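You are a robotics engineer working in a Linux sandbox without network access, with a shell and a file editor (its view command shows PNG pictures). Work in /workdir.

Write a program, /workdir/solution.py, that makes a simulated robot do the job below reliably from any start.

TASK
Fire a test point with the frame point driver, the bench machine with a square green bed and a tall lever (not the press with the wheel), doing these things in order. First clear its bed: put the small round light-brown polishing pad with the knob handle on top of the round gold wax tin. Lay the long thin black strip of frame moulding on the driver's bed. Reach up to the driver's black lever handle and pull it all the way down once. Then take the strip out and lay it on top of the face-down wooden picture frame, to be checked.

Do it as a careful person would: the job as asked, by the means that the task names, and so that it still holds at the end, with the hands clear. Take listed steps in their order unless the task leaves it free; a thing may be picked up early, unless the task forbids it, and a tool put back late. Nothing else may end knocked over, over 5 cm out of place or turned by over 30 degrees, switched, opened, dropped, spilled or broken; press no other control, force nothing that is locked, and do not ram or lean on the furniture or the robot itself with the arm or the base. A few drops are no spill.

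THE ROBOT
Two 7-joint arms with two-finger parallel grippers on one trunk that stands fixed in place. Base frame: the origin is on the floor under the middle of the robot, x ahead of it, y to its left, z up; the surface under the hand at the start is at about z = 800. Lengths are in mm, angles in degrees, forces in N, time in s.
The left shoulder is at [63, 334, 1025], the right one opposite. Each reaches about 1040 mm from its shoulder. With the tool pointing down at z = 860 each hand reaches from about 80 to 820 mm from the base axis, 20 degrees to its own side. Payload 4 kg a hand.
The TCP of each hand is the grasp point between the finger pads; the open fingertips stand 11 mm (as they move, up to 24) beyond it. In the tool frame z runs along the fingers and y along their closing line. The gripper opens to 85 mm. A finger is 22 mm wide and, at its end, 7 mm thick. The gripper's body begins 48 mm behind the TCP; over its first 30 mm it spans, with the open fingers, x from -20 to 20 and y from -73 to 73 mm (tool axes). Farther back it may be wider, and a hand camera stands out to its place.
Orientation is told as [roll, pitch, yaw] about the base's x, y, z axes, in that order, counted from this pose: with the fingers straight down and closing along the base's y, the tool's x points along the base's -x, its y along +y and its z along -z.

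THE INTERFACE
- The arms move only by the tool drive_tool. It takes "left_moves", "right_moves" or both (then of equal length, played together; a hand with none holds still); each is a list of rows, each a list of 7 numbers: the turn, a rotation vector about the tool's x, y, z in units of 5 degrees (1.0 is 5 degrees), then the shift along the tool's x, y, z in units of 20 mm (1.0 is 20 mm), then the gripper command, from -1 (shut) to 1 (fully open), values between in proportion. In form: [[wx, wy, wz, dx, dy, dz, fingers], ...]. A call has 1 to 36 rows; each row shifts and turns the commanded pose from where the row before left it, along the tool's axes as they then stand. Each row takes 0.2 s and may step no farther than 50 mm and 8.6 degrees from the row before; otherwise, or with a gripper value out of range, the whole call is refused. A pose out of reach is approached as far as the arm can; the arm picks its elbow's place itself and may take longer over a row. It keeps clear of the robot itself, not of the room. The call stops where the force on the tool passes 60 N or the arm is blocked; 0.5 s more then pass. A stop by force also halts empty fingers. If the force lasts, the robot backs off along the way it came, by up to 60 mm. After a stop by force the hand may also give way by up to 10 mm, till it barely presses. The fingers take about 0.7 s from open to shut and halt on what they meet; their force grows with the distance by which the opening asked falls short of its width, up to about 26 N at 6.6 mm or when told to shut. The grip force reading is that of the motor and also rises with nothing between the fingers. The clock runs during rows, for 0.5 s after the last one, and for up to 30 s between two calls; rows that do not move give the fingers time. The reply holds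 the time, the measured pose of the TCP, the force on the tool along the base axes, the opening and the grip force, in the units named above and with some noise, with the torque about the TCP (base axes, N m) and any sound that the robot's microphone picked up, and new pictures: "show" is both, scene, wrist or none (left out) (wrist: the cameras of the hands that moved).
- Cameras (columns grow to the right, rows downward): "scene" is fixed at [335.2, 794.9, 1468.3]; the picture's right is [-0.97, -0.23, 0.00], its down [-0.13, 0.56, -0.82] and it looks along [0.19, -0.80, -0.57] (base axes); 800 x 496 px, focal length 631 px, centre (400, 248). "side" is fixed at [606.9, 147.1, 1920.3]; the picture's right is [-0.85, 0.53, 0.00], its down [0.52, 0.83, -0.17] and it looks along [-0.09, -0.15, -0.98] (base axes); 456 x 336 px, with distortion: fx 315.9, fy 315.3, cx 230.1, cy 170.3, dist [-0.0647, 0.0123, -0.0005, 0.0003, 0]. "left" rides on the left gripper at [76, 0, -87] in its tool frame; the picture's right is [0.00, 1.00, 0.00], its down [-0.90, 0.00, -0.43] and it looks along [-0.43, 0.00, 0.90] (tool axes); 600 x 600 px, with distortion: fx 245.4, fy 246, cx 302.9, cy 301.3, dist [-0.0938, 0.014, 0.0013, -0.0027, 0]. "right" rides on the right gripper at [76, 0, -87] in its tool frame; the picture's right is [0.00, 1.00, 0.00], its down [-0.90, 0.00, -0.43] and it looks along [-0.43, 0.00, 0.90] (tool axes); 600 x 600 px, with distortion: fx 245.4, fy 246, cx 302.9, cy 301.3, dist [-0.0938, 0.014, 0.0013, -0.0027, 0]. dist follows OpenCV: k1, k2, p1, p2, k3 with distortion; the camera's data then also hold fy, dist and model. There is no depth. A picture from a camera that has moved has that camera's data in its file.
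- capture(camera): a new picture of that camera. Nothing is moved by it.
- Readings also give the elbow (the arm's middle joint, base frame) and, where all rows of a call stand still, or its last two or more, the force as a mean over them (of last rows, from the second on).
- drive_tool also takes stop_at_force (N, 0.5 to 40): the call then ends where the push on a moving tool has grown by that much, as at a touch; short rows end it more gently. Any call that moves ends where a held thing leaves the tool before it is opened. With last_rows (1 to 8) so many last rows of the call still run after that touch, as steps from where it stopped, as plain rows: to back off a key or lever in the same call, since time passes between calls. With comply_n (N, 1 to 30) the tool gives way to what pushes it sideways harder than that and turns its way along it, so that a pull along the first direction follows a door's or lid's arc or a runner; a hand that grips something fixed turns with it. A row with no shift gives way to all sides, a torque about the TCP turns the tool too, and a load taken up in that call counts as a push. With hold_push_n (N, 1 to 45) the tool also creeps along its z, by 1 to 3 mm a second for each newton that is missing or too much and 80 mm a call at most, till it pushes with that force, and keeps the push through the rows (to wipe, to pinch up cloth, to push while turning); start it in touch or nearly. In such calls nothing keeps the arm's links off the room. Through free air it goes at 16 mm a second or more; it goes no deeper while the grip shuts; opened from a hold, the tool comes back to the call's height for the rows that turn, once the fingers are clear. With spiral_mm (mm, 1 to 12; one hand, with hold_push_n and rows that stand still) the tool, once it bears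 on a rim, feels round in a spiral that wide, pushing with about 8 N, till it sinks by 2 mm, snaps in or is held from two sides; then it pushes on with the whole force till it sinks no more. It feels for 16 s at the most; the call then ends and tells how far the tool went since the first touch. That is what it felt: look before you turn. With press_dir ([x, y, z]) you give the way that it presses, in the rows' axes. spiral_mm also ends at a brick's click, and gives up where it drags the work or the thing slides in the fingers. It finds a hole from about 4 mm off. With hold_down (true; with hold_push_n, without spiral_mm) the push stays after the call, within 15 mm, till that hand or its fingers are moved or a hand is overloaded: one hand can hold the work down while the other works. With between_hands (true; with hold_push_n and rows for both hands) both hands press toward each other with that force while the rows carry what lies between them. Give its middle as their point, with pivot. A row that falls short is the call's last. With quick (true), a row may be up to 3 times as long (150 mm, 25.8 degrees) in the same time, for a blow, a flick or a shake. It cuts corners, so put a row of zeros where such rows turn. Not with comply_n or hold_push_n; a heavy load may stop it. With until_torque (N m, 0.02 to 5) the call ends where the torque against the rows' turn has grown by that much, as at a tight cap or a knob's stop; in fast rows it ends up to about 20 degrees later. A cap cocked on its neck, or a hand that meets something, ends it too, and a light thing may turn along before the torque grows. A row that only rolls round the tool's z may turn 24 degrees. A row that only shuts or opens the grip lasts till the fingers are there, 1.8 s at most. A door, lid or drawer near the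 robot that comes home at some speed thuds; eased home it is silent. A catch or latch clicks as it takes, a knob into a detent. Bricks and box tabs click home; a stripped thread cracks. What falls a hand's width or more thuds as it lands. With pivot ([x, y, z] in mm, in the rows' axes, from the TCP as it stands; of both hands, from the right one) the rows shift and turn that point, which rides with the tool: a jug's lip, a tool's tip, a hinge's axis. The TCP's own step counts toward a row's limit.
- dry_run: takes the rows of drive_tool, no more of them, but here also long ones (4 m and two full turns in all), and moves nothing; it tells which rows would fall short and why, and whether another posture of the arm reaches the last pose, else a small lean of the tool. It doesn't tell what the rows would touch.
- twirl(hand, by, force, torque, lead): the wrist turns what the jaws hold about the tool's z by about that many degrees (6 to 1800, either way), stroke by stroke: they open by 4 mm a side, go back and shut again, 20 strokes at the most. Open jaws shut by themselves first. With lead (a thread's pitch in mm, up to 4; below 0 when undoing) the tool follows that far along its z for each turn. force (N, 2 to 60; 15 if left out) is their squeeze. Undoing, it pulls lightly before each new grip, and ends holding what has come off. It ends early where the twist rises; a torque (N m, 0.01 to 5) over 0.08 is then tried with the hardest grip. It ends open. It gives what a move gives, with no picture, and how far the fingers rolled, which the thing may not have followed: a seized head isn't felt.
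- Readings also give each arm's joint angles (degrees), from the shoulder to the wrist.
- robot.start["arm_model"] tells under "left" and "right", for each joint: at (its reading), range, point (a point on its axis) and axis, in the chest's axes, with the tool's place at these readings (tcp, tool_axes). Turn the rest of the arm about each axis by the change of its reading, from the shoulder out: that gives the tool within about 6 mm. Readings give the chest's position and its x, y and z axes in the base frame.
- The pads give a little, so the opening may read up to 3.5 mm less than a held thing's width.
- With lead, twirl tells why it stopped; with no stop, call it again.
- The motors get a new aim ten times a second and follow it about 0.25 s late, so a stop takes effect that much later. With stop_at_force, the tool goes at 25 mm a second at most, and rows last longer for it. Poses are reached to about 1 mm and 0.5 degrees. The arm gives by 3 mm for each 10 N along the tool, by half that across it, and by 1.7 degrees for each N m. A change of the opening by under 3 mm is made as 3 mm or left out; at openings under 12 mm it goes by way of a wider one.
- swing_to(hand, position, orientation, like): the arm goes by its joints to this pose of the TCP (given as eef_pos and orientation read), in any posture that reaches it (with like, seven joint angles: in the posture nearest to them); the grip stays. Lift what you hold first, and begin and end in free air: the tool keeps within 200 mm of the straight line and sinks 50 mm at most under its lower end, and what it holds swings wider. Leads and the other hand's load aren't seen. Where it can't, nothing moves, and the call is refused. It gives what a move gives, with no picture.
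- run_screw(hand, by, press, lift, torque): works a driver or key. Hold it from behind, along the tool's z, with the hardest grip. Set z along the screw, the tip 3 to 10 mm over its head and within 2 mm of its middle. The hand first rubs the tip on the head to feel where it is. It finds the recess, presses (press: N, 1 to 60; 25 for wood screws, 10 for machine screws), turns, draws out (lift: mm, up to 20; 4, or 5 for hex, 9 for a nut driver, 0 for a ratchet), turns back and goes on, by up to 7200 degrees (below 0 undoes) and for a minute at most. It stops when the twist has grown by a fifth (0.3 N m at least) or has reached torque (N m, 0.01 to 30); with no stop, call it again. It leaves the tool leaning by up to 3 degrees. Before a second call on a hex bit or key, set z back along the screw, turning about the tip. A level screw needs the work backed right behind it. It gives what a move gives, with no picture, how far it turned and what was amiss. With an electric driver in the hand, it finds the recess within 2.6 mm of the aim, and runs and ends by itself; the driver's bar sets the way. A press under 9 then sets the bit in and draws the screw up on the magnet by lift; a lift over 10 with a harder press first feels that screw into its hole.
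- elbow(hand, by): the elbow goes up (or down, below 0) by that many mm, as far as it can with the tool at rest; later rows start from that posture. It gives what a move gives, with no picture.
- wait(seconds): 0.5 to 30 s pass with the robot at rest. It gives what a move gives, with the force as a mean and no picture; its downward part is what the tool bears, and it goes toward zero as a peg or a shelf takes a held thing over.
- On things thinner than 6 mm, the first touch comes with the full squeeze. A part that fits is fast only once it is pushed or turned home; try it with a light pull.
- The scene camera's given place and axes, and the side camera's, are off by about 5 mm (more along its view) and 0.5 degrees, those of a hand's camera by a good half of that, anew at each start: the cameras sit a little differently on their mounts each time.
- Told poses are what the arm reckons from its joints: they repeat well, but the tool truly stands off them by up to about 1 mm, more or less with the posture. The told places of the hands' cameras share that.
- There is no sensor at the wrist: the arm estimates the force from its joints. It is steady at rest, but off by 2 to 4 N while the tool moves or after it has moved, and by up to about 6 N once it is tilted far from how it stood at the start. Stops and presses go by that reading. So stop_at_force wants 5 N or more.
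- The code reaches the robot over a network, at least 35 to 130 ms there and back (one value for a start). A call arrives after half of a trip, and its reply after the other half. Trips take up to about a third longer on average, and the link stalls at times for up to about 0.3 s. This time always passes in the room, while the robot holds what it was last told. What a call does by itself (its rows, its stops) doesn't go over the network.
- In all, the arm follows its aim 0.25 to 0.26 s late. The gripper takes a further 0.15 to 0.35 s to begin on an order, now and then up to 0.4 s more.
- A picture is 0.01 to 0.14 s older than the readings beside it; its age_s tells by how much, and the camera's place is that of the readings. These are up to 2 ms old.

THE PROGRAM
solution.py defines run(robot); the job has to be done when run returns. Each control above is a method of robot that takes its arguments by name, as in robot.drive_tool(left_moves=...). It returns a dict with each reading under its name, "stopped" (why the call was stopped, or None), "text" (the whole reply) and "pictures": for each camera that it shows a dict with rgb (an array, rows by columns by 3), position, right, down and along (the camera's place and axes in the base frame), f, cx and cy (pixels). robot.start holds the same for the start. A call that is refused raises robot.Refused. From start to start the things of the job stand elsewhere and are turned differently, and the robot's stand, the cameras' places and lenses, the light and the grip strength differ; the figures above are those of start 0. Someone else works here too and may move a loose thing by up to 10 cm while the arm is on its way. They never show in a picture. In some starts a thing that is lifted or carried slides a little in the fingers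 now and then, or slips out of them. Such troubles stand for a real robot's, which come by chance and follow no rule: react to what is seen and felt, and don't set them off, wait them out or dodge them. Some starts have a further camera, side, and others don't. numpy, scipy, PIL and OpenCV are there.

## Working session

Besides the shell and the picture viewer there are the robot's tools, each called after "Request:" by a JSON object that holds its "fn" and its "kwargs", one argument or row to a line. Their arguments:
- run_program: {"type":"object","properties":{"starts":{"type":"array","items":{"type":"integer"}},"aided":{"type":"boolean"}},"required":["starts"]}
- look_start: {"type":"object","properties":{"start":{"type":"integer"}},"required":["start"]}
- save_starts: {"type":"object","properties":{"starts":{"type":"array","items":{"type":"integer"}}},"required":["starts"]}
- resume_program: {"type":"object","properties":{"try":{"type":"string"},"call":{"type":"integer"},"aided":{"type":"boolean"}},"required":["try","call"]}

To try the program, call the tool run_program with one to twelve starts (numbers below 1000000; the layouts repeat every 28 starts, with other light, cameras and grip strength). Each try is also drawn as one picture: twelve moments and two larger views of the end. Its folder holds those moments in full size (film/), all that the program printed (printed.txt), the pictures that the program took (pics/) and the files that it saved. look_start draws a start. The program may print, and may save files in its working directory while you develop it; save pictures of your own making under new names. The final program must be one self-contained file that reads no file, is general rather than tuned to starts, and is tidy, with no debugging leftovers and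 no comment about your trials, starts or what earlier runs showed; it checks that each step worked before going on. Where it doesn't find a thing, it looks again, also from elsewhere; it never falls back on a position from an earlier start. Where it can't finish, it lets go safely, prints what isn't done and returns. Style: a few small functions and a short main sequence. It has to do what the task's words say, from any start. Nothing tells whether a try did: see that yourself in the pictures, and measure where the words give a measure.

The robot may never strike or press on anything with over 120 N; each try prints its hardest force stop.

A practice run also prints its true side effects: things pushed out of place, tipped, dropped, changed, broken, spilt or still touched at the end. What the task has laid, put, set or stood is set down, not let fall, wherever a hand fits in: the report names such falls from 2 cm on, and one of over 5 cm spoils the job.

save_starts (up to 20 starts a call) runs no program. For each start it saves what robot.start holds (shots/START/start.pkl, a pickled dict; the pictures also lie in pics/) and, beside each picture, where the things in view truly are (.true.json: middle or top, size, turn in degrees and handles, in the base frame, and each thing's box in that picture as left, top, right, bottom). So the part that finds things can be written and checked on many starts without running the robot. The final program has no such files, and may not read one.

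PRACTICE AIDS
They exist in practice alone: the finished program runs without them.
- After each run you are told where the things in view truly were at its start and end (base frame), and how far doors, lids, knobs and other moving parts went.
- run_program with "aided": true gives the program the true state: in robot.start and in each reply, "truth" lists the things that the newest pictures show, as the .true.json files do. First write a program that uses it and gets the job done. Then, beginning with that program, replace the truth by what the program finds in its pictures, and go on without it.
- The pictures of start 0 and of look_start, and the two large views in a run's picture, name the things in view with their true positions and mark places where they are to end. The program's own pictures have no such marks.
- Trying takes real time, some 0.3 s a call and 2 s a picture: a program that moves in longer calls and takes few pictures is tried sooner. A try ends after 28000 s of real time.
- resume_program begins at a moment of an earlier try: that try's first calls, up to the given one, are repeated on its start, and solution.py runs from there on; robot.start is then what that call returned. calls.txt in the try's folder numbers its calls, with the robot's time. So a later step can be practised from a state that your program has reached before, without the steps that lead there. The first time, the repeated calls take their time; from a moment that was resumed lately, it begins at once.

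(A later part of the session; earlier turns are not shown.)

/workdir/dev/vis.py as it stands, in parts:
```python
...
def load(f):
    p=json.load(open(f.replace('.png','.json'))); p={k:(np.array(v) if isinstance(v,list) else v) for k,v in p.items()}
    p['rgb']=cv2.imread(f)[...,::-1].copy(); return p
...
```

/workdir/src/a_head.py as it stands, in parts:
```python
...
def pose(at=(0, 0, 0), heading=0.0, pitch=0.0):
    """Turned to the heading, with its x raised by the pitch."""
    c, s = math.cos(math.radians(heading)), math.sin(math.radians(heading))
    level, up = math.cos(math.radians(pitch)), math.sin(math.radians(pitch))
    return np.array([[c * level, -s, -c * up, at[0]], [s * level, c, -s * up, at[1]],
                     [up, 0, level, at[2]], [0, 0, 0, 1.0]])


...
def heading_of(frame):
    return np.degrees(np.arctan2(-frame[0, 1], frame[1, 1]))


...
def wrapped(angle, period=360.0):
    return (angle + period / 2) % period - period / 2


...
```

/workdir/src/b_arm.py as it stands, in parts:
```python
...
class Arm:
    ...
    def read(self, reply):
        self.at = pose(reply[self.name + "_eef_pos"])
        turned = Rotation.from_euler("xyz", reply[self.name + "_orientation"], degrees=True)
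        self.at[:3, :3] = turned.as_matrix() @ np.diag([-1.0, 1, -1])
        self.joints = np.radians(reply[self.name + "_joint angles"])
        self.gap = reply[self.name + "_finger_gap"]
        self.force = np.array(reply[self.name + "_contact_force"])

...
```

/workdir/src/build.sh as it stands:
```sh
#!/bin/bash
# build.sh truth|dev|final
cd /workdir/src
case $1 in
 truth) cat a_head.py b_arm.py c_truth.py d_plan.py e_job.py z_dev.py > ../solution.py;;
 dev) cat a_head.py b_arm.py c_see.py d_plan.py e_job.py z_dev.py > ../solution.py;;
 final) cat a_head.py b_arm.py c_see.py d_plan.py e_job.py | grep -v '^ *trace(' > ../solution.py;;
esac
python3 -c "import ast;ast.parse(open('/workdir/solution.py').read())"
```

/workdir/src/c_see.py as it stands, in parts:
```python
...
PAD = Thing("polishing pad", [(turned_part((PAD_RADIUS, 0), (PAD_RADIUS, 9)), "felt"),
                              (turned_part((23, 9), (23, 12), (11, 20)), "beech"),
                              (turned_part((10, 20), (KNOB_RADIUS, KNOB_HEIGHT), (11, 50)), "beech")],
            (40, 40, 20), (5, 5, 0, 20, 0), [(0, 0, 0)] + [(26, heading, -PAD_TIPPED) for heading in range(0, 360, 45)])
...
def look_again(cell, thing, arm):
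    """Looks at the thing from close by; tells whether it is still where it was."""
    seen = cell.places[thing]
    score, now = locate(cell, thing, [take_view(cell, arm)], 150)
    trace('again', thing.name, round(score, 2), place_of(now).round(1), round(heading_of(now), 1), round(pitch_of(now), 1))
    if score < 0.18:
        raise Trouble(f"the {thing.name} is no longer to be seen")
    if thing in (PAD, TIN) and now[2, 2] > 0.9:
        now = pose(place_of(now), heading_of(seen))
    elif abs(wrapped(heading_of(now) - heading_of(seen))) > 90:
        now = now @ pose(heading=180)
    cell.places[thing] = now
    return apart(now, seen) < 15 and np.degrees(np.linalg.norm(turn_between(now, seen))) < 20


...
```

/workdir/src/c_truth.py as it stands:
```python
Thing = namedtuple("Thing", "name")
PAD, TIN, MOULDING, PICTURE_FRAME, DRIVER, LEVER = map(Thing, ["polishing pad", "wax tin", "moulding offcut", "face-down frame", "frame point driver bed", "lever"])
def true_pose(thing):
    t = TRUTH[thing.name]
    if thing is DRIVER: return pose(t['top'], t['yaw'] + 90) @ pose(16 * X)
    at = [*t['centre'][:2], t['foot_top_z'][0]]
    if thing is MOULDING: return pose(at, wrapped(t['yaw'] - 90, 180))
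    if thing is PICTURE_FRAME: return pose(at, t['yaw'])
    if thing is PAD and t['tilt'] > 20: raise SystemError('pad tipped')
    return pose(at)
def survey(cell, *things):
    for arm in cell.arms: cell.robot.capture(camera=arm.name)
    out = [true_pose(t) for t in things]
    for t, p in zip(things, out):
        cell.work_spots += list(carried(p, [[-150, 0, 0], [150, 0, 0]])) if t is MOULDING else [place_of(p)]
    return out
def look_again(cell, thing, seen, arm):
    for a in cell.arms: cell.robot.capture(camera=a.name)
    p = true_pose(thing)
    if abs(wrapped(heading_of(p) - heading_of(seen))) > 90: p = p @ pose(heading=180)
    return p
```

```bash
cd /workdir && cat src/d_plan.py src/e_job.py
```

```text
# ---------------------------------------------------------------- planning

Plan = namedtuple("Plan", "way load cost choice")   # tool poses, balls held (tool frame), dislike, details
UNFIT = 1000.0                                      # the cost of a leg that can't be driven


class Dice:
    """A row of numbers from 0 to 1 that stands for all the free choices of a plan."""

    def __init__(self, genes):
        self.genes = iter(genes)

    def between(self, low, high):
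        return low + next(self.genes) * (high - low)

    def pick(self, *options):
        return options[int(self.between(0, len(options) - 1e-9))]


def clearance(cell, arm, joints, load=None, lever=True):
    """The tool poses of many postures, and how clear of everything they are (1: amply, 0: touching)."""
    tool, middles, radii = arm.balls(joints)
    to_driver = np.linalg.inv(cell.places[DRIVER])
    own = carried(to_driver, middles)
    gaps = [distance_to_box(own, *part) - radii for part in DRIVER_PARTS[2:]]
    if lever:
        handle = lever_pose(np.eye(4), 0)
        ends = carried(handle, [-HANDLE_LENGTH / 2 * Y, HANDLE_LENGTH / 2 * Y])
        gaps.append(distance_to_segment(own, PIVOT, place_of(handle)) - 7 - radii)
        gaps.append(distance_to_segment(own, *ends) - HANDLE_WIDTH / 2 - radii)
    gaps.append(3 * (middles[..., 2] - CLUTTER - radii)[:, :-2])
    from_work = np.min([distance_to_segment(own[..., :2], np.zeros(2), spot[:2])
                        for spot in carried(to_driver, cell.work_spots)], 0)
    from_machines = np.max([WORK_ROOM - from_work, middles[..., 2] - MACHINES, -BED[0] / 2 - own[..., 0]], 0)
    gaps.append((from_machines - radii)[:, 3:])
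    gaps.append(cell.wall - middles[..., 0] - (middles[..., 2] - BENCH) / 5 - radii + 15)
    gaps.append(np.linalg.norm(middles[..., :2], axis=-1) - 70 - radii)
    other = cell.other(arm)
    _, others, other_radii = other.balls(other.joints[None])
    gaps += [np.linalg.norm(middles - middle, axis=-1) - radius - radii - 20
             for middle, radius in list(zip(others[0], other_radii))[::2]]
    if load is not None:
        held = carried(to_driver, carried(tool, load[..., :3]))
        margins = zip((3, 3, 1, 1), DRIVER_PARTS)
        gaps += [weight * (distance_to_box(held, *part) - load[..., 3]) for weight, part in margins]
    return tool, np.min([gap.min(1) for gap in gaps], 0) / 40


def rehearse(cell, arm, plans, joints, held=(), lever=np.inf):
    """What each plan costs when begun in its posture.

    held: the legs of the way on which the load has to stay clear of the driver, too.
    lever: the leg from which on the lever is no obstacle, but the thing to be taken.
    """
    ways, loads = np.array([plan.way for plan in plans]), np.array([plan.load for plan in plans])
    cost = np.array([plan.cost for plan in plans], float)
    allowed = np.minimum(0, clearance(cell, arm, joints)[1] - 0.1)
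    for leg in range(1, ways.shape[1]):
        worst = np.zeros(len(plans))
        for goals in steps_between(ways[:, leg - 1], ways[:, leg], 35.0, 10.0):
            before, joints = joints, arm.solve(joints, goals, 2)
            tool, clear = clearance(cell, arm, joints, loads if leg in held else None, leg < lever)
            spare, short = arm.spare(joints), apart(tool, goals)
            bad = (clear < allowed) | (spare < 1) | (short > 6) | (np.abs(joints - before).max(1) > 0.5)
            dislike = 10 * np.maximum(0, 1 - clear) ** 2 + 5 * np.maximum(0, 1 - spare / 15) ** 2
            worst = np.maximum(worst, dislike + bad * (UNFIT + short))
        cost += worst
    return cost


def search(cell, propose, judge, generations):
    """Breeds plans for the lowest cost; returns that cost and its plan."""
    genes = cell.random.random((300, 32))
    for spread in np.geomspace(0.3, 0.06, generations):
        plans = [propose(Dice(row)) for row in genes]
        cost = judge(plans)
        best = np.argsort(cost)[:24]
        children = genes[cell.random.choice(best, 120)]
        children += cell.random.normal(0, spread, children.shape) * (cell.random.random(children.shape) < 0.4)
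        genes = np.vstack([genes[best], children.clip(0, 1)])
    return cost[best[0]], plans[best[0]]


def choose(cell, propose, **conditions):
    """The best plan that begins in free air: its arm, itself and its first posture."""
    def best_for(arm):
        def with_seed(dice):
            return arm.rest + [dice.between(-by, by) for by in (1.2, 0.4, 1.2, 0.4, 1.4, 0.5, 1.4)], propose(dice)

        def postures_of(options):
            seeds, plans = zip(*options)
            return plans, arm.solve(np.array(seeds), np.array([plan.way[0] for plan in plans]), 15)

        def judge(options):
            plans, postures = postures_of(options)
            swing = np.min([clearance(cell, arm, arm.joints + part * (postures - arm.joints))[1]
                            for part in (0.25, 0.5, 0.75, 1.0)], 0)
            short = apart(arm.forward(postures)[0], np.array([plan.way[0] for plan in plans]))
            return (rehearse(cell, arm, plans, postures, **conditions) + UNFIT * ((swing < 0.6) | (short > 3))
                    + 10 * np.maximum(0, 1.5 - swing) + 0.2 * np.linalg.norm(postures - arm.rest, axis=1))

        cost, option = search(cell, with_seed, judge, 10)
        (plan,), (posture,) = postures_of([option])
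        return cost, arm, plan, posture

    cost, *best = min(map(best_for, cell.arms), key=lambda found: found[0])
    if cost >= UNFIT:
        raise Trouble("no clear way was found")
    return best


def choose_from_here(cell, arm, propose, **conditions):
    """The best way that begins where the arm stands, and whether it is clear."""
    def judge(plans):
        return rehearse(cell, arm, plans, np.tile(arm.joints, (len(plans), 1)), **conditions)

    for generations in (4, 12):
        cost, plan = search(cell, propose, judge, generations)
        if cost < UNFIT:
            break
    return plan.way[1:], cost < UNFIT


def effort(way):
    return sum(0.004 * apart(a, b) + 0.7 * np.linalg.norm(turn_between(a, b)) for a, b in zip(way, way[1:]))


def above(tool, dice):
    """A pose in free air from which the tool may come down to this one."""
    x, y, _ = place_of(tool)
    return shifted(tool, [dice.between(280, max(x, 300) + 40), y + dice.between(-160, 160), HIGH] - place_of(tool))


def withdraw(cell, arm):
    """Takes an empty hand up into free air and back to its home."""
    def propose(dice):
        clear = shifted(backed(arm.aim, dice.between(0, 140)), dice.between(0, 100) * Z)
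        top = above(clear, dice)
        top = dice.pick(top, tool_pose(place_of(top), dice.between(-60, 60), dice.between(20, 50)))
        return Plan([arm.aim, clear, top], (), effort([arm.aim, clear, top]), None)

    if apart(arm.at, arm.lookout(LOOKOUTS[0])) > 5:
        way, sure = choose_from_here(cell, arm, propose)
        if sure:
            arm.move(*way)
        elif any(arm.feel(goal, step=5.0) for goal in way):
            raise Trouble(f"the {arm.name} arm met something on its way out")
        arm.set_fingers(FULL_GAP)
        go_to_lookout(arm, LOOKOUTS[0])


# ---------------------------------------------------------------- picking up and setting down
#
# A route is a function from a thing's pose to its next poses: two that free it of its support,
# three through the air, and then its landing. "grips" and "routes" draw one of their kind from dice.

LOADS = {PAD: np.array([[0, 0, PAD_RADIUS, PAD_RADIUS]]),
         MOULDING: np.array([[x, 0, 12, 12] for x in np.linspace(-140, 140, 13)])}


def level(at, heading, height):
    return pose([at[0], at[1], height], heading)


def in_hand(thing, grip):
    return np.c_[carried(np.linalg.inv(grip), LOADS[thing][:, :3]), LOADS[thing][:, 3]]


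def hover(grasp):
    return shifted(backed(grasp, 35), 22 * Z)


def reach_for(cell, thing, grips, routes, opening):
    """Brings a hand over the thing, with a grip in which it can go the whole of some route."""
    def propose(dice):
        grip, dislike = grips(dice)
        grasp, route = seen @ grip, routes(dice)
        dislike += sum(30 * (np.linalg.norm(place_of(grasp) - spot) < 25) for spot in cell.misses)
        way = [above(hover(grasp), dice), hover(grasp), grasp] + [stop @ grip for stop in route(seen)]
        way.append(backed(way[-1], 60))
        return Plan(way, in_hand(thing, grip), dislike + effort(way), (grip, route))

    seen = cell.places[thing]
    arm, plan, posture = choose(cell, propose, held=(5, 6, 7))
    arm.grip, route = plan.choice
    arm.swing(plan.way[0], posture)
    arm.set_fingers(opening)
    arm.move(plan.way[1])
    if not look_again(cell, thing, arm):
        raise Trouble(f"the {thing.name} has moved")
    grasp = cell.places[thing] @ arm.grip
    arm.move(hover(grasp))
    return arm, grasp, route


def close_on(arm, narrowest, widest):
    arm.set_fingers(0.0)
    return narrowest < arm.gap < widest


def carry(cell, arm, routes, known):
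    """Carries what is held over its goal; returns the tool poses that are left of the route."""
    def propose(dice):
        route = routes(dice) if dice.between(0, 1) < 0.9 else known
        way = [arm.aim] + [stop @ arm.grip for stop in route(arm.aim @ np.linalg.inv(arm.grip))]
        return Plan(way, in_hand(arm.holding, arm.grip), effort(way), None)

    way, clear = choose_from_here(cell, arm, propose, held=(3, 4, 5))
    if not clear:
        raise Trouble(f"no clear way was found for the {arm.holding.name}")
    arm.move(*way[:2])
    arm.move(*way[2:5])
    return way[5:]


def lower(arm, goal, beyond=15):
    """Lowers the tool by feel; tells whether what it holds, or its fingertips, came to stand."""
    return arm.feel(shifted(goal, 8 * Z), step=5.0) or arm.feel(shifted(goal, -beyond * Z))


def land(arm, goal):
    if not lower(arm, goal, 25):
        raise Trouble(f"nothing was felt under the {arm.holding.name}")


def set_on(cell, arm, support, routes, known):
    """Sets what is held on a loose thing, following that thing if it has been moved."""
    for _ in range(3):
        goal, = carry(cell, arm, routes, known)
        if look_again(cell, support, arm):
            return land(arm, goal)
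    raise Trouble(f"the {support.name} does not stay in its place")


def let_go(cell, arm, wider):
    arm.set_fingers(min(FULL_GAP, arm.gap + wider))
    arm.move(backed(arm.aim, 45))
    withdraw(cell, arm)


def make_safe(cell):
    """Sets down whatever is held and clears the hands."""
    for arm in cell.arms:
        if arm.holding:
            arm.feel(shifted(arm.aim, -80 * Z), step=3.0)
        if arm.opening == 0:
            arm.set_fingers(arm.gap + 7)
        if cell.wall:
            withdraw(cell, arm)


# ---------------------------------------------------------------- the pad

PAD_CARRY = BENCH + 36      # the height of its underside on the way: low, in case it slips


def take_pad(cell, grips, routes, width):
    arm, grasp, route = reach_for(cell, PAD, grips, routes, width + 20)
    if arm.feel(grasp, step=4.0):
        if apart(arm.at, grasp) > 18:
            raise Trouble("the fingers met something beside the pad")
        arm.move(shifted(arm.aim, 3 * Z))
    if not close_on(arm, width - 8, width + 5):
        raise Trouble("the fingers missed the pad")
    arm.holding = PAD
    return arm, route


def flat_spots(cell):
    """Spots on the bed before the head, or on the bench behind it, with no edge round them."""
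    spots = MAP[::4, ::4].reshape(-1, 2)
    heights = ground(cell, PAD, spots[:, None] + turned_part((25, 0), (55, 0))[:, :2])
    depth, aside = ((spots - place_of(cell.places[DRIVER])[:2]) @ cell.places[DRIVER][:2, :2]).T
    on_bed = (heights == BENCH + BED[2]).all(1) & (depth < BEFORE_RAM)
    on_bench = (heights == BENCH).all(1) & (depth > 0) & (spots[:, 0] < cell.wall - 80)
    return spots[on_bed | on_bench & (np.abs(aside) < WORK_ROOM - 30)]


def stand_pad_up(cell, pad):
    """Takes the lying pad across its disc and turns it so far that it tips back onto its felt."""
    def grips(dice):
        lean, roll = dice.between(-50, 40), dice.between(-15, 15)
        grip = pose(5 * Z, roll, PAD_TIPPED) @ backed(tool_pose((0, 0, 0), 0, lean), 11)
        return grip @ pose(heading=dice.pick(0, 180)), 0.1 * abs(lean) + 0.4 * abs(roll)

    def routes(dice):
        heading, tilt = heading_of(pad) + dice.between(-170, 170), dice.between(38, 48)
        wish = place_of(pad)[:2] + [dice.between(-300, 300), dice.between(-300, 300)]
        spot = spots[np.argmin(np.linalg.norm(spots - wish, axis=1))]
        down = pose([*spot, ground(cell, PAD, spot) + PAD_RADIUS * np.sin(np.radians(tilt))], heading, -tilt)
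        height = max(place_of(pad)[2] + 16, PAD_CARRY + PAD_RADIUS)
        return lambda held: [shifted(held, 3 * Z), shifted(held, (height - place_of(held)[2]) * Z),
                             pose([*spot, height], heading, -PAD_TIPPED),
                             pose([*spot, height], heading, -tilt), shifted(down, 15 * Z), down]

    spots = flat_spots(cell)
    arm, route = take_pad(cell, grips, routes, 2 * PAD_RADIUS)
    land(arm, *carry(cell, arm, routes, route))
    let_go(cell, arm, 30)


def put_pad_on_tin(cell):
    def grips(dice):
        lean = dice.between(10, 60)
        heading = dice.between(-110, 110) - heading_of(cell.places[PAD])
        return backed(tool_pose(KNOB_HEIGHT * Z, heading, lean), 4), 0.04 * lean

    def routes(dice):
        """Straight, or round either side of the driver's head."""
        turns = [dice.between(-90, 90) for _ in range(3)]
        aside, skipped = dice.pick(-1, 1) * dice.between(70, 220), dice.pick(0, 1, 2)
        gates = carried(cell.places[DRIVER], [[dice.between(-90, 40), aside, 0], [dice.between(110, 240), aside, 0]])

        def route(pad):
            start, end = place_of(pad), place_of(cell.places[TIN])
            spots = [start] * (1 + skipped) + list(gates[skipped:]) + [end]
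            stops = [level(spot, heading_of(pad) + turn, PAD_CARRY) for spot, turn in zip(spots, [0] + turns)]
            return [shifted(pad, 3 * Z), *stops, level(end, heading_of(stops[-1]), BENCH + TIN_TOP)]
        return route

    arm, route = take_pad(cell, grips, routes, 2 * KNOB_RADIUS)
    set_on(cell, arm, TIN, routes, route)
    let_go(cell, arm, 25)


def pad_is_on_tin(tin, pad):
    return pad[2, 2] > 0.9 and np.hypot(*(place_of(pad) - place_of(tin))[:2]) < TIN_RADIUS - PAD_RADIUS


def clear_bed(cell):
    _, pad = survey(cell, TIN, PAD)
    if pad[2, 2] < 0.5:
        stand_pad_up(cell, pad)
        if survey(cell, PAD)[0][2, 2] < 0.5:
            raise Trouble("the pad still lies on its side")
    put_pad_on_tin(cell)
    if not pad_is_on_tin(*survey(cell, TIN, PAD)):
        raise Trouble("the pad is not on the tin")


# ---------------------------------------------------------------- the strip

STRIP_CARRY = BENCH + 46
STRIP_OPENING = 31.0        # leaves a finger room between the strip and the fence


def room_for_fingers(cell, grasp):
    """Whether the open fingers come down clear of the fence and of what stands beside the strip."""
    tips = carried(grasp, [[x, side * (STRIP_OPENING / 2 + y), FINGER_TIP - 6]
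                           for x in (-11, 11) for y in (0, 4, 8, 12.5) for side in (-1, 1)])
    own = carried(np.linalg.inv(cell.places[DRIVER]), tips) * [1, 1, 0]
    higher = ground(cell, MOULDING, tips[:, :2]).max() - tips[:, 2].min()
    return distance_to_box(own, *DRIVER_PARTS[1]).min() > 0 and higher < 2


def slide_strip_clear(cell, arm):
    """Slides it under the shut fingertips toward the side that shows more bare bench."""
    strip, view = cell.places[MOULDING], take_view(cell, arm)
    along, across = np.moveaxis((MAP - place_of(strip)[:2]) @ strip[:2, :2], -1, 0)
    beside = (np.abs(along) < STRIP[0] / 2) & (np.abs(np.abs(across) - 40) < 20)
    wood = view.from_above(view.nearness("wood") * view.known, BENCH)
    away = np.sign(np.sum(wood * beside * np.sign(across))) * strip[:3, 1]
    trace('slide', away, np.sum(wood * beside * (across > 0)), np.sum(wood * beside * (across < 0)))
    if lower(arm, shifted(strip @ arm.grip, STRIP[2] * Z + 3 * away), 6):
        arm.drive([shifted(arm.aim, 30 * away)], 3.0, hold_push_n=8.0, press_dir=(-arm.aim[2, :3]).tolist())
    arm.move(shifted(arm.aim, 30 * Z))


def take_strip(cell, routes):
    """Grips it across, as low as the fingers go, and a little short of its middle."""
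    def grips(dice):
        lean, short = dice.between(22, 45), dice.between(0, 136)
        lowest = FINGER_TIP * np.cos(np.radians(lean)) + FINGER_WIDTH / 2 * np.sin(np.radians(lean))
        grip = pose(heading=dice.pick(0, 180)) @ tool_pose(
            [-short - 18 * np.sin(np.radians(lean)), 0, lowest + 1], 0, lean)
        cramped = not room_for_fingers(cell, cell.places[MOULDING] @ grip)
        return grip, 60 * cramped + 0.1 * lean + 0.002 * (short - 35) ** 2

    arm, grasp, route = reach_for(cell, MOULDING, grips, routes, STRIP_OPENING)
    lower(arm, grasp, 10)
    arm.move(shifted(arm.aim, 1.5 * Z))
    if not close_on(arm, 12, 27):
        cell.misses.append(place_of(grasp))
        arm.move(hover(grasp))
        if arm.gap < 8 and look_again(cell, MOULDING, arm) and place_of(cell.places[MOULDING])[2] < BENCH + 8:
            slide_strip_clear(cell, arm)
        raise Trouble("the fingers missed the strip")
    arm.holding = MOULDING
    return arm, route


def out_from_head(cell, strip):
    """Where the strip has to be slid to before it can be lifted."""
    driver = cell.places[DRIVER]
    own = carried(np.linalg.inv(driver) @ strip, LOADS[MOULDING][:, :3])
    under = own[(np.abs(own[:, 1]) < 45) & (own[:, 0] < 75), 0]
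    return shifted(strip, -np.max(under - BEFORE_RAM, initial=0) * driver[:3, 0])


def strip_routes(cell, landings):
    """Routes by way of a place where the strip can be turned; landings(choice) gives their last poses."""
    def routes(dice):
        choice, share, turned = dice.between(0, 1), dice.between(0, 1), min(1, dice.between(0, 1.5))
        aside = np.array([dice.between(-120, 120), dice.between(-120, 120), 0]) * np.sin(np.pi * share)

        def route(strip):
            raised, last = shifted(strip, 3 * Z), landings(choice)
            out = out_from_head(cell, raised)
            start, end, heading = place_of(out), place_of(last[0]), heading_of(out)
            turn = wrapped(heading_of(last[0]) - heading)
            return [raised, out, level(start, heading, max(STRIP_CARRY, start[2] + 15)),
                    level(start + share * (end - start) + aside, heading + turned * turn, STRIP_CARRY),
                    level(end, heading + turn, STRIP_CARRY), *last]
        return route
    return routes


def strip_is_under_ram(driver, strip):
    own = np.linalg.inv(driver) @ strip
    x, y, z = place_of(own)
    return abs(x - UNDER_RAM) < 12 and abs(y) < 45 and abs(z) < 8 and abs(wrapped(heading_of(own) - 90, 180)) < 10


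def load_strip(cell):
    def landings(choice):
        return [cell.places[DRIVER] @ pose(x * X, 90 if choice < 0.5 else -90) for x in (BEFORE_RAM, UNDER_RAM)]

    survey(cell, PICTURE_FRAME, MOULDING)
    routes = strip_routes(cell, landings)
    arm, route = take_strip(cell, routes)
    landing, end = carry(cell, arm, routes, route)
    land(arm, landing)
    end = shifted(end, (place_of(arm.at) - place_of(landing)) * Z)
    arm.move(shifted(arm.aim, 4 * Z))
    if arm.feel(shifted(end, 4 * Z), step=5.0):
        arm.move(shifted(arm.aim, -6 * cell.places[DRIVER][:3, 0]))
    arm.feel(shifted(arm.aim, -8 * Z))
    let_go(cell, arm, 7)
    if not strip_is_under_ram(*survey(cell, DRIVER, MOULDING)):
        raise Trouble("the strip is not under the ram")


def strip_is_on_frame(frame, strip):
    x, y, z = place_of(np.linalg.inv(frame) @ strip)
    return abs(x) < 45 and abs(y) < 35 and abs(z - FRAME[2]) < 8 and abs(pitch_of(strip)) < 3.5


def unload_strip(cell):
    def landings(choice):
        """Across the frame's middle, turned so that the ends stay off the driver's bed."""
        laid = [cell.places[PICTURE_FRAME] @ pose(FRAME[2] * Z, heading)
                for heading in 360 * choice + np.arange(0, 180, 10)]
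        own = carried(np.linalg.inv(cell.places[DRIVER]) @ laid, LOADS[MOULDING][:, :3])
        return [laid[np.argmax(np.minimum(distance_to_box(own, *DRIVER_PARTS[0]).min(1), 45))]]

    survey(cell, PICTURE_FRAME, MOULDING)
    routes = strip_routes(cell, landings)
    arm, route = take_strip(cell, routes)
    set_on(cell, arm, PICTURE_FRAME, routes, route)
    let_go(cell, arm, 14)
    if not strip_is_on_frame(*survey(cell, PICTURE_FRAME, MOULDING)):
        raise Trouble("the strip is not on the frame")


# ---------------------------------------------------------------- the lever

def lever_angle(cell, arm):
    """How far the lever is pulled, going by the hand that holds it."""
    x, _, z = place_of(np.linalg.inv(cell.places[DRIVER]) @ arm.at @ np.linalg.inv(arm.grip)) - PIVOT
    return np.degrees(np.arctan2(-x, z)) - LEVER_REST


def lever_arc(cell, grip, start, end):
    count = int(abs(end - start) // 5) + 2
    return [lever_pose(cell.places[DRIVER], angle) @ grip for angle in np.linspace(start, end, count)[1:]]


def take_handle(cell):
    """The fingers close along the handle's path, so that one of them pushes it all the way."""
    def propose(dice):
        lean = dice.between(25, 80)
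        grip = pose(heading=dice.pick(-90, 90)) @ tool_pose([-27, 0, 0], 0, lean) @ pose(-5 * Z, dice.pick(0, 180))
        grasp = lever_pose(cell.places[DRIVER], 0) @ grip
        way = [above(backed(grasp, 90), dice), backed(grasp, 90), grasp]
        return Plan(way + lever_arc(cell, grip, 0, LEVER_TRAVEL + 6), (), 0.03 * abs(lean - 60), grip)

    arm, plan, posture = choose(cell, propose, lever=2)
    arm.grip = plan.choice
    arm.swing(plan.way[0], posture)
    arm.set_fingers(55.0)
    arm.move(plan.way[1])
    if arm.feel(plan.way[2], step=5.0):
        raise Trouble("the fingers met something beside the handle")
    if not close_on(arm, HANDLE_WIDTH - 4, HANDLE_WIDTH + 5):
        raise Trouble("the fingers missed the handle")
    arm.set_fingers(arm.gap + 4)
    return arm


def press_to_stop(cell, arm):
    """Pulls the lever, the last part in short steps; tells whether it came to rest on its stop."""
    arm.drive(lever_arc(cell, arm.grip, 0, LEVER_TRAVEL - 6), 12.0)
    angles = [0.0, lever_angle(cell, arm)]
    for asked in LEVER_TRAVEL + np.arange(-4.5, 18, 1.5):
        arm.drive([lever_pose(cell.places[DRIVER], asked) @ arm.grip], 12.0)
        angles.append(lever_angle(cell, arm))
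        trace('lever', asked, angles[-1])
        stalled = angles[-3] > LEVER_TRAVEL - 4 and np.ptp(angles[-3:]) < 1.1
        if stalled or np.linalg.norm(arm.force) > 50:
            return angles[-1] > LEVER_TRAVEL - 3
    return False


def pull_lever(cell):
    if not cell.fired:
        arm = take_handle(cell)
        cell.fired = press_to_stop(cell, arm)
        arm.drive(lever_arc(cell, arm.grip, lever_angle(cell, arm), 0), 15.0)
        let_go(cell, arm, 25)
    if not cell.fired:
        survey(cell, DRIVER)
        raise Trouble("the lever did not come down to its stop")


# ---------------------------------------------------------------- the job

class Cell:
    """The robot and what it knows of the bench."""

    def __init__(self, robot):
        self.robot, self.random = robot, np.random.default_rng(0)
        self.arms = [Arm(self, name) for name in HANDS]
        self.places, self.work_spots, self.wall = {}, [], None
        self.scenery = []       # first views, less the pad: what looks like it in these is something else
        self.misses, self.fired = [], False

    def other(self, arm):
        return self.arms[1 - self.arms.index(arm)]


def check_pad(cell):
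    if not pad_is_on_tin(*survey(cell, TIN, PAD)):
        clear_bed(cell)


def succeeds(cell, step):
    try:
        step(cell)
        return True
    except (Trouble, cell.robot.Refused) as trouble:
        print(f"{step.__name__.replace('_', ' ')}: {trouble}")
        return False


def attempt(cell, step, tries=12):
    for _ in range(tries):
        if succeeds(cell, step):
            return True
        if not any(succeeds(cell, make_safe) for _ in range(4)):
            break
    return False


def run(robot):
    cell = Cell(robot)
    steps = [get_ready, clear_bed, load_strip, pull_lever, unload_strip, check_pad]
    for done, step in enumerate(steps):
        if not attempt(cell, step):
            print("Not done:", ", ".join(left.__name__.replace("_", " ") for left in steps[done:]))
            return
    print("Done: the point is fired, the pad is on the tin and the strip lies on the frame.")
```

```bash
cd /workdir && cat src/z_dev.py src/x_res.py src/x_tip.py; cat dev/lg.sh dev/track.py; ls runs | tail -30
```

```text
import pickle, sys, time, traceback
TRUTH = {}; LOG = open('log.txt', 'w'); SHOTS = []
def trace(*a): print(*a, file=LOG, flush=True)
class Spy:
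    def __init__(s, robot):
        s.robot, s.start, s.Refused, s.state = robot, robot.start, robot.Refused, dict(robot.start); s.note(robot.start)
    def note(s, r):
        for t in r.get('truth', []): TRUTH[t['name']] = t
    def __getattr__(s, name):
        def call(**k):
            r = getattr(s.robot, name)(**k); s.note(r)
            who = '>'.join(f.name for f in traceback.extract_stack()[:-1] if f.filename == __file__ and f.name not in ('run', 'attempt', 'drive', 'real_run', '<listcomp>', 'succeeds', 'take_view', 'go_to_lookout', '<genexpr>'))
            if name == 'capture':
                p = dict(r['pictures'][k['camera']]); p['rgb'] = cv2.imencode('.png', p['rgb'])[1]
                SHOTS.append(dict(who=who, camera=k['camera'], pic=p, truth=dict(TRUTH), fresh=[t['name'] for t in r.get('truth', [])],
                                  state={a: b for a, b in s.state.items() if a not in ('pictures', 'truth', 'text')}))
                trace('shot', len(SHOTS) - 1, who, k['camera'])
            else:
                s.state.update(r); h = k.get('hand') or ('left' if 'left_moves' in k else 'right')
                trace(r['time_s'], who, h, r[h + '_eef_pos'], r[h + '_orientation'], 'q', [int(v) for v in r[h + '_joint angles']], 'F', r[h + '_contact_force'], 'gap', r[h + '_finger_gap'], (r['stopped'] or '')[:75], [l for l in r['text'].split('\n') if 'heard' in l or 'reach' in l] or '')
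            return r
        return call
real_run = run
RESUME = None
def resumed(robot):
    source, steps = RESUME
    robot.start = {**pickle.load(open(f'/workdir/runs/{source}/shots.pkl', 'rb'))['start'], **robot.start}
    cell = Cell(robot)
    for step in steps: print(step.__name__, attempt(cell, step, 4))
def run(robot):
    try: (resumed if RESUME else real_run)(Spy(robot))
    finally:
        pickle.dump(dict(start={k: v for k, v in robot.start.items() if k != 'pictures'}, shots=SHOTS), open('shots.pkl', 'wb')); LOG.close()

def hint(cell):
    cell.places[PAD] = pose([620, -140, 800], 0, 0)
RESUME = ('022_start107', [get_ready, hint, clear_bed])

true_set_on = set_on
def set_on(cell, arm, support, routes, known):
    global set_on
    set_on = true_set_on
    d = place_of(cell.places[DRIVER]); key = int(round((d[0] - 435) / 50)) % 4
    spot = d + [[-60, 50, 0], [170, 110, 0], [220, -80, 0], [185, -70, 0]][key]; spot[2] = [858, 838, 838, 838][key]
    def routes2(dice):
        h, t, a = dice.between(-180, 180), dice.between(-60, 60), dice.between(100, 180)
        gate = d + ([-20, np.sign(spot[1] - d[1]) * a, 0] if key else [-60, 0, 0])
        return lambda pad: [shifted(pad, 3 * Z), level(place_of(pad), heading_of(pad), 856), level(gate, heading_of(pad) + t, 856), level(spot, heading_of(pad) + t, 866),
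                            pose(spot, heading_of(pad) + t) @ pose((0, 0, 0), h, -92) @ pose(heading=-h)]
    carry(cell, arm, routes2, routes2(Dice(np.zeros(9))))
    arm.set_fingers(70)
    raise Trouble('dropped on purpose')
def real_run(robot):
    cell = Cell(robot)
    for step in (get_ready, clear_bed): print(step.__name__, attempt(cell, step, 6))
#!/bin/bash
# lg.sh run t0 t1
awk -v a=$2 -v b=$3 '$1+0>=a && $1+0<=b && $1!="shot"' /workdir/runs/$1/log.txt | sed -E 's/(clear_bed|load_strip|unload_strip|fetch_strip)>//g; s/q \[[^]]*\]//; s/stopped in row/ROW/; s/\((left|right) hand\): //; s/, / /g; s/the force on the tool.*changed.*/touch/' | cut -c1-${4:-170}
import pickle,sys,numpy as np
for r in sys.argv[1:]:
    D=pickle.load(open(f'/workdir/runs/{r}/shots.pkl','rb')); last={}; print(r)
    for i,s in enumerate(D['shots']):
        for n in ('polishing pad','wax tin','moulding offcut','face-down frame','frame point driver bed'):
            t=s['truth'].get(n)
            if not t: continue
            v=np.r_[t.get('centre',t.get('top')),t['yaw'],t.get('tilt',0)]
            if n in last and np.abs(v-last[n]).max()>2.5 and 'set_on' not in s['who'] or n in last and n in('wax tin','face-down frame') and np.abs(v-last[n]).max()>2.5: print('  ',i,s['state']['time_s'],s['who'][-45:],n,v.round().astype(int).tolist())
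            if 'set_on' not in s['who'] or n in('wax tin','face-down frame'): last[n]=v
013_start4
014_start4
015_start15
015_start16
015_start27
015_start3
015_start5
015_start8
016_start15
017_start12
017_start16
017_start4
018_start12
018_start16
018_start4
019_start12
019_start16
020_start12
021_start12
022_start101
022_start102
022_start103
022_start104
022_start105
022_start106
022_start107
022_start108
022_start109
022_start110
023_start107
```

```bash
cd /workdir && python3 - <<'E'
p='src/c_see.py'; s=open(p).read()
s=s.replace("""    elif abs(wrapped(heading_of(now) - heading_of(seen))) > 90:
        now = now @ pose(heading=180)""","""    elif thing is not PAD and abs(wrapped(heading_of(now) - heading_of(seen))) > 90:
        now = now @ pose(heading=180)""")
open(p,'w').write(s)
E
src/build.sh dev; cat dev/ev.py | head -70; cat dev/tipped.py
```

```text
"""Offline perception check on recorded shots.  ev.py out.pkl THINGS run..."""
import sys,re,types,pickle,numpy as np,cv2,data
src=''.join(open('/workdir/src/'+f).read() for f in ['a_head.py','b_arm.py','c_see.py','d_plan.py','e_job.py'])
M=types.ModuleType('M'); M.trace=lambda *a:None; exec(compile(src,'sol','exec'),M.__dict__)
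NAMES={'d':(M.DRIVER,'frame point driver bed'),'t':(M.TIN,'wax tin'),'f':(M.PICTURE_FRAME,'face-down frame'),'s':(M.MOULDING,'moulding offcut'),'p':(M.PAD,'polishing pad')}
MID={'d':0,'t':8,'f':8,'s':8,'p':25}
def true_pose(k,T):
    t=T[NAMES[k][1]]
    if k=='d': return M.pose(np.add(t['top'],[16,0,0]))
    return M.pose(np.subtract(t['centre'],[0,0,MID[k]]),t['yaw']+(90 if k=='s' else 0))
class R: pass
def setup(r):
    D=data.run(r); rb=R(); rb.start=D['start']
    if 'arm_model' not in rb.start: return None,None
    cell=M.Cell(rb)
    for m in re.finditer(r'mount (\w+) \[(.*?)\] \[(.*?)\]',open(f'/workdir/runs/{r}/log.txt').read()):
        cell.arms[m[1]=='right'].mount=np.r_[np.radians(np.array(m[2].split(),float)),np.array(m[3].split(),float)]
    for a in cell.arms:
        s=next(s for s in D['shots'] if s['camera']==a.name and s['who'].endswith('survey')); a.read(s['state']); a.wood=M.View(s['pic'],a).wood()
    return D,cell
def view(cell,s,whole=False):
    a=cell.arms[s['camera']=='right']; a.read(s['state']); cell.robot.capture=lambda camera:{'pictures':{camera:s['pic']}}
    a.holding=None
    if 'set_on' in s['who']:
        k='p' if 'pad' in s['who'] else 's'; a.holding=NAMES[k][0]; a.grip=np.linalg.inv(true_pose(k,s['truth']))@a.at
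    v=M.take_view(cell,a,whole); v.pic=s['pic']; return v
def crop(v,thing,w,T,txt):
    import vis
    c=vis.project(v.pic,w[:3,3]); im=v.pic['rgb'][...,::-1].copy(); im=(255*(im/255)**.7).astype(np.uint8)
    for p in thing.parts: cv2.polylines(im,[cv2.convexHull(vis.project(v.pic,M.carried(w,p)).astype(np.float32)).astype(np.int32)],True,(255,255,0),1)
    im=cv2.resize(cv2.getRectSubPix(im,(130,130),tuple(map(float,np.clip(c,0,599)))),(195,195)); cv2.putText(im,txt,(2,12),0,.4,(255,255,255)); return im
def cases(r,keys):
    D,cell=setup(r)
    if not D: return
    S=D['shots']; seen=set()
    j=next(i for i,s in enumerate(S) if s['who'].endswith('survey') and s['camera']=='left' and abs(s['pic']['position'][0]-330)<80); T=S[j+1]['truth']
    cell.places={M.DRIVER:true_pose('d',T)}; cell.scenery=[view(cell,x) for x in S[j:j+2]]
    w=M.fit(M.PAD,cell.scenery,true_pose('p',T))
    for v in cell.scenery: v.hide([M.carried(w,p) for p in M.PAD.parts])
    for i,s in enumerate(S):
        if s['who'].endswith('survey') and s['camera']=='right' and i and S[i-1]['who']==s['who']: shots,ks,kind=S[i-1:i+1],keys,'far'
        elif s['who'].endswith('look_again'):
            pad='pad' in s['who']; k=('t' if pad else 'f') if 'set_on' in s['who'] else ('p' if pad else 's')
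            shots,ks,kind=[s],[k] if k in keys and NAMES[k][1] in s['fresh'] and r>'014' or r[:3]=='012' and k in keys and s['state'][s['camera']+'_eef_pos'][2]<1100 else [],'near'
        else: continue
        T=s['truth']
        for k in ks:
            if any(n not in T for _,n in NAMES.values()): continue
            w=true_pose(k,T); sig=(k,kind,tuple(w[:3,3].round()),tuple(np.round(s['pic']['position'],-2)), k=='t' and tuple(T['polishing pad']['centre']))
            if sig in seen: continue
            seen.add(sig); cell.places={NAMES[j][0]:true_pose(j,T) for j in 'dtf' if j!=k or k=='d'}
            vs=[view(cell,x,k=='d') for x in shots]
            if k=='d': del cell.places[M.DRIVER]
            if kind=='far' and k=='p': cell.places[M.PAD]=M.grounded(cell,M.PAD,M.shifted(w,[-50,40,0] if w[2,3]!=813 else [3,2,0]))
            if kind=='near': cell.places[NAMES[k][0]]=M.shifted(w,[4,-3,0])
            yield cell,k,kind,i,vs,w,T[NAMES[k][1]].get('tilt',0)
if __name__=='__main__':
    res={}; bad=[]
    for r in sys.argv[3:]:
        for cell,k,kind,i,vs,w,tilt in cases(r,sys.argv[2]):
            thing=NAMES[k][0]; sc,f=M.locate(cell,thing,vs,150 if kind=='near' else 200)
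            e=(f[:3,3]+MID[k]*f[:3,2])-(w[:3,3]+MID[k]*M.Z); eh=0 if k in'pt' else M.wrapped(M.heading_of(f)-M.heading_of(w),180 if k!='d' else 360)
            wrong=np.linalg.norm(e)>14 or abs(eh)>5 or k=='p' and (tilt>60)!=(f[2,2]<.5)
            key=(k,kind,'tip' if tilt>60 and k=='p' else 'z%d'%w[2,3] if k=='p' else '')
            if not wrong: res.setdefault(key,[]).append([sc,*e,eh])
            if wrong or sc<.3:
                print('WRONG' if wrong else 'low',r,i,*key,round(sc,2),e.round(),round(eh),'pitch',round(M.pitch_of(f)),'tilt',tilt,w[:3,3]); bad.append(crop(vs[-1],thing,f,w,f'{r[:3]}_{r[9:]} {i} {sc:.2f}'))
    pickle.dump((res,bad),open(sys.argv[1],'wb'))
import sys,numpy as np,fake
from fake import M,Fake
rng=np.random.default_rng(int(sys.argv[1]))
for n,o,h in [(8,(-49,49),-1)]*(sys.argv[1]=='0')+[(int(rng.choice([8,16,4,15,0,3])),[(-60,0),(-40,-90),(60,150),(180,-90),(230,100),(100,-150)][i],rng.uniform(0,360)) for i in range(6)]:
    f=Fake(n); cell=M.Cell(f); M.get_ready(cell); spot=f.d[:2,3]+o
    cell.places[M.PAD]=f.P[M.PAD]=M.pose([*spot,M.ground(cell,M.PAD,spot)+26],h,-105)
    print(n,o,round(h),end='')
    try: M.stand_pad_up(cell,f.P[M.PAD]); print(' ok')
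    except M.Trouble as e: print(' ',e)
```

Request:
{"fn": "run_program", "kwargs": {
  "starts": [107,109],
  "aided": true
}}

```text
start 107: the program ran to its end; ended at 331 s after 138 calls; force stops 0; side effects: none; picture: runs/024_start107/film.png
truly, at the start (base frame, mm): polishing pad middle [510.0, -300.0, 847.0], turned 90.0 degrees; wax tin middle [880.0, -250.0, 808.0], turned 90.0 degrees; moulding offcut middle [698.0, 161.0, 808.0], turned 90.0 degrees; frame point driver bed top [569.0, -270.0, 822.0], turned -90.0 degrees; frame point driver lever middle [625.0, -270.0, 1050.0], turned to -0.0 degrees (shut 0.0, open 62.0); face-down frame middle [500.0, 0.0, 808.0], turned -88.0 degrees
truly, at the end (base frame, mm): polishing pad middle [878.0, -247.0, 838.0], turned 125.0 degrees; wax tin middle [880.0, -250.0, 808.0], turned 90.0 degrees; moulding offcut middle [498.0, 0.0, 824.0], turned -35.0 degrees; frame point driver bed top [569.0, -270.0, 822.0], turned -90.0 degrees; frame point driver lever middle [625.0, -270.0, 1050.0], turned to -0.0 degrees (shut 0.0, open 62.0); face-down frame middle [500.0, 0.0, 808.0], turned -88.0 degrees
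truly, parts that move: frame point driver lever turns from 0 (shut) to 62 (open) degrees: -0 at the start, -0 to 62 on the way, -0 at the end; bag sealer arm turns from 0 (shut) to 28 (open) degrees: -0 at the start, -0 to -0 on the way, -0 at the end; bag sealer power switch turns from -7 (shut) to 7 (open) degrees: -7 at the start, -7 to -7 on the way, -7 at the end; frame point driver ram slides from 0 (shut) to 30 (open) mm: -0 at the start, -0 to 14.3 on the way, -0 at the end; book press wheel turns from 0 (shut) to 1800 (open) degrees: 0 at the start, 0 to 0 on the way, 0 at the end; book press platen slides from 0 (shut) to 60 (open) mm: -0 at the start, -0 to -0 on the way, -0 at the end
load strip: the strip slipped out of the fingers
load strip: the strip has moved
Done: the point is fired, the pad is on the tin and the strip lies on the frame.

start 109: the program ran to its end; ended at 360 s after 153 calls; force stops 0; side effects: none; picture: runs/024_start109/film.png
truly, at the start (base frame, mm): polishing pad middle [460.0, -250.0, 847.0], turned 90.0 degrees; wax tin middle [830.0, -200.0, 808.0], turned 90.0 degrees; moulding offcut middle [648.0, 211.0, 808.0], turned 90.0 degrees; frame point driver bed top [519.0, -220.0, 822.0], turned -90.0 degrees; frame point driver lever middle [575.0, -220.0, 1050.0], turned to -0.0 degrees (shut 0.0, open 62.0); face-down frame middle [450.0, 50.0, 808.0], turned -88.0 degrees; warped book middle [470.0, 330.0, 815.0], turned -90.0 degrees; bag sealer arm middle [524.0, 588.0, 959.0], turned to -0.0 degrees (shut 0.0, open 28.0); bag sealer power switch middle [450.0, 542.0, 870.0], turned to -7.0 degrees (shut -7.0, open 7.0); bag sealer middle [530.0, 630.0, 847.0], turned -90.0 degrees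; warped book middle [690.0, 330.0, 815.0], turned -86.0 degrees
truly, at the end (base frame, mm): polishing pad middle [834.0, -200.0, 838.0], turned 147.0 degrees; wax tin middle [830.0, -200.0, 808.0], turned 90.0 degrees; moulding offcut middle [450.0, 51.0, 824.0], turned -34.0 degrees; frame point driver bed top [519.0, -220.0, 822.0], turned -90.0 degrees; frame point driver lever middle [575.0, -220.0, 1050.0], turned to -0.0 degrees (shut 0.0, open 62.0); face-down frame middle [450.0, 50.0, 808.0], turned -88.0 degrees
truly, parts that move: frame point driver lever turns from 0 (shut) to 62 (open) degrees: -0 at the start, -0 to 62 on the way, -0 at the end; bag sealer arm turns from 0 (shut) to 28 (open) degrees: -0 at the start, -0 to -0 on the way, -0 at the end; bag sealer power switch turns from -7 (shut) to 7 (open) degrees: -7 at the start, -7 to -7 on the way, -7 at the end; frame point driver ram slides from 0 (shut) to 30 (open) mm: -0 at the start, -0 to 14.3 on the way, -0 at the end; book press wheel turns from 0 (shut) to 1800 (open) degrees: 0 at the start, 0 to 0 on the way, 0 at the end; book press platen slides from 0 (shut) to 60 (open) mm: -0 at the start, -0 to -0 on the way, -0 at the end
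clear bed: the polishing pad slipped out of the fingers
load strip: the strip has moved
load strip: the strip slipped out of the fingers
Done: the point is fired, the pad is on the tin and the strip lies on the frame.
```

```bash
cd /workdir && python3 dev/track.py 024_start107 024_start109; grep -n "slip\|left the tool" runs/024_start109/log.txt | cut -c1-260; grep -n "slip\|left the tool" runs/024_start107/log.txt runs/022_start107/log.txt runs/022_start109/log.txt| cut -c1-300
```

```text
024_start107
   15 92.0 clear_bed>survey polishing pad [878, -247, 838, 125, 0]
   20 135.8 load_strip>survey moulding offcut [528, -99, 828, -2, 2]
   26 224.5 load_strip>survey moulding offcut [621, -268, 830, 0, 0]
   32 329.3 unload_strip>survey moulding offcut [498, 0, 824, -35, 0]
024_start109
   14 79.4 clear_bed>survey polishing pad [545, -145, 847, 121, 0]
   18 132.7 clear_bed>survey polishing pad [834, -200, 838, 147, 0]
   22 151.0 load_strip>take_strip>reach_for>look_again moulding offcut [601, 218, 808, 90, 0]
   23 159.0 load_strip>survey moulding offcut [587, 221, 808, 90, 0]
   26 199.0 load_strip>survey moulding offcut [579, 182, 813, 78, 2]
   29 253.1 load_strip>survey moulding offcut [576, -219, 830, 0, 0]
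   35 357.6 unload_strip>survey moulding offcut [450, 51, 824, -34, 0]
40:69.1 clear_bed>put_pad_on_tin>set_on>carry>move left [546.1, -136.8, 885.2] [0.0, 54.5, 114.8] q [5, 51, -42, 104, 12, -13, 31] F [1.1, -2.5, -2.5] gap 0.0 stopped in row 17 (left hand): the held thing left the tool; the commanded  
100:189.3 load_strip>carry>move left [502.1, 178.9, 873.7] [-0.5, 22.3, 153.0] q [-8, 27, -33, 119, 39, 18, -27] F [-0.1, -2.1, -0.3] gap 0.0 stopped in row 8 (left hand): the held thing left the tool; the commanded p 
runs/024_start107/log.txt:70:124.8 load_strip>carry>move right [537.0, -68.7, 874.0] [0.3, 32.2, 90.0] q [41, 56, 0, 56, 23, 90, -136] F [0.1, 1.8, -0.1] gap 0.0 stopped in row 23 (right hand): the held thing left the tool; the commanded 
runs/022_start107/log.txt:40:68.8 clear_bed>put_pad_on_tin>set_on>carry>move right [689.7, -177.9, 881.7] [0.4, 49.9, 105.3] q [34, 67, 2, 41, 44, 90, -115] F [-1.4, 0.2, 0.7] gap 0.0 stopped in row 17 (right hand): the held thing left the tool; the commanded 
runs/022_start109/log.txt:40:65.2 clear_bed>put_pad_on_tin>set_on>carry>move left [478.4, -105.4, 881.7] [-0.1, 50.8, 111.7] q [8, 43, -35, 115, 27, -16, 12] F [2.1, -2.7, -3.2] gap 0.0 stopped in row 9 (left hand): the held thing left the tool; the commanded p 
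```

```bash
cd /workdir && src/build.sh dev && cat src/x_tip.py >> solution.py && python3 - <<'E'
import pickle,glob
for n in (4,12,16,8,3,0,15,5,27):
    try:
        import json
        f=glob.glob(f'/workdir/shots/{n}/pics/*scene.true.json') or glob.glob(f'/workdir/shots/{n}/*/*.true.json')
        T=json.load(open(f[0])); T=T if isinstance(T,list) else T.get('things',T)
        for t in T:
            if 'driver bed' in t['name']: print(n,t['top'], int(round((t['top'][0]+16-435)/50))%4)
    except Exception as e: print(n,e)
E
```

```text
4 [519.0, -270.0, 822.0] 2
12 [419.0, -220.0, 822.0] 0
16 [469.0, -120.0, 822.0] 1
8 [419.0, -220.0, 822.0] 0
3 [469.0, -220.0, 822.0] 1
0 [519.0, -120.0, 822.0] 2
15 [569.0, -320.0, 822.0] 3
5 [569.0, -270.0, 822.0] 3
27 [469.0, -320.0, 822.0] 1
```

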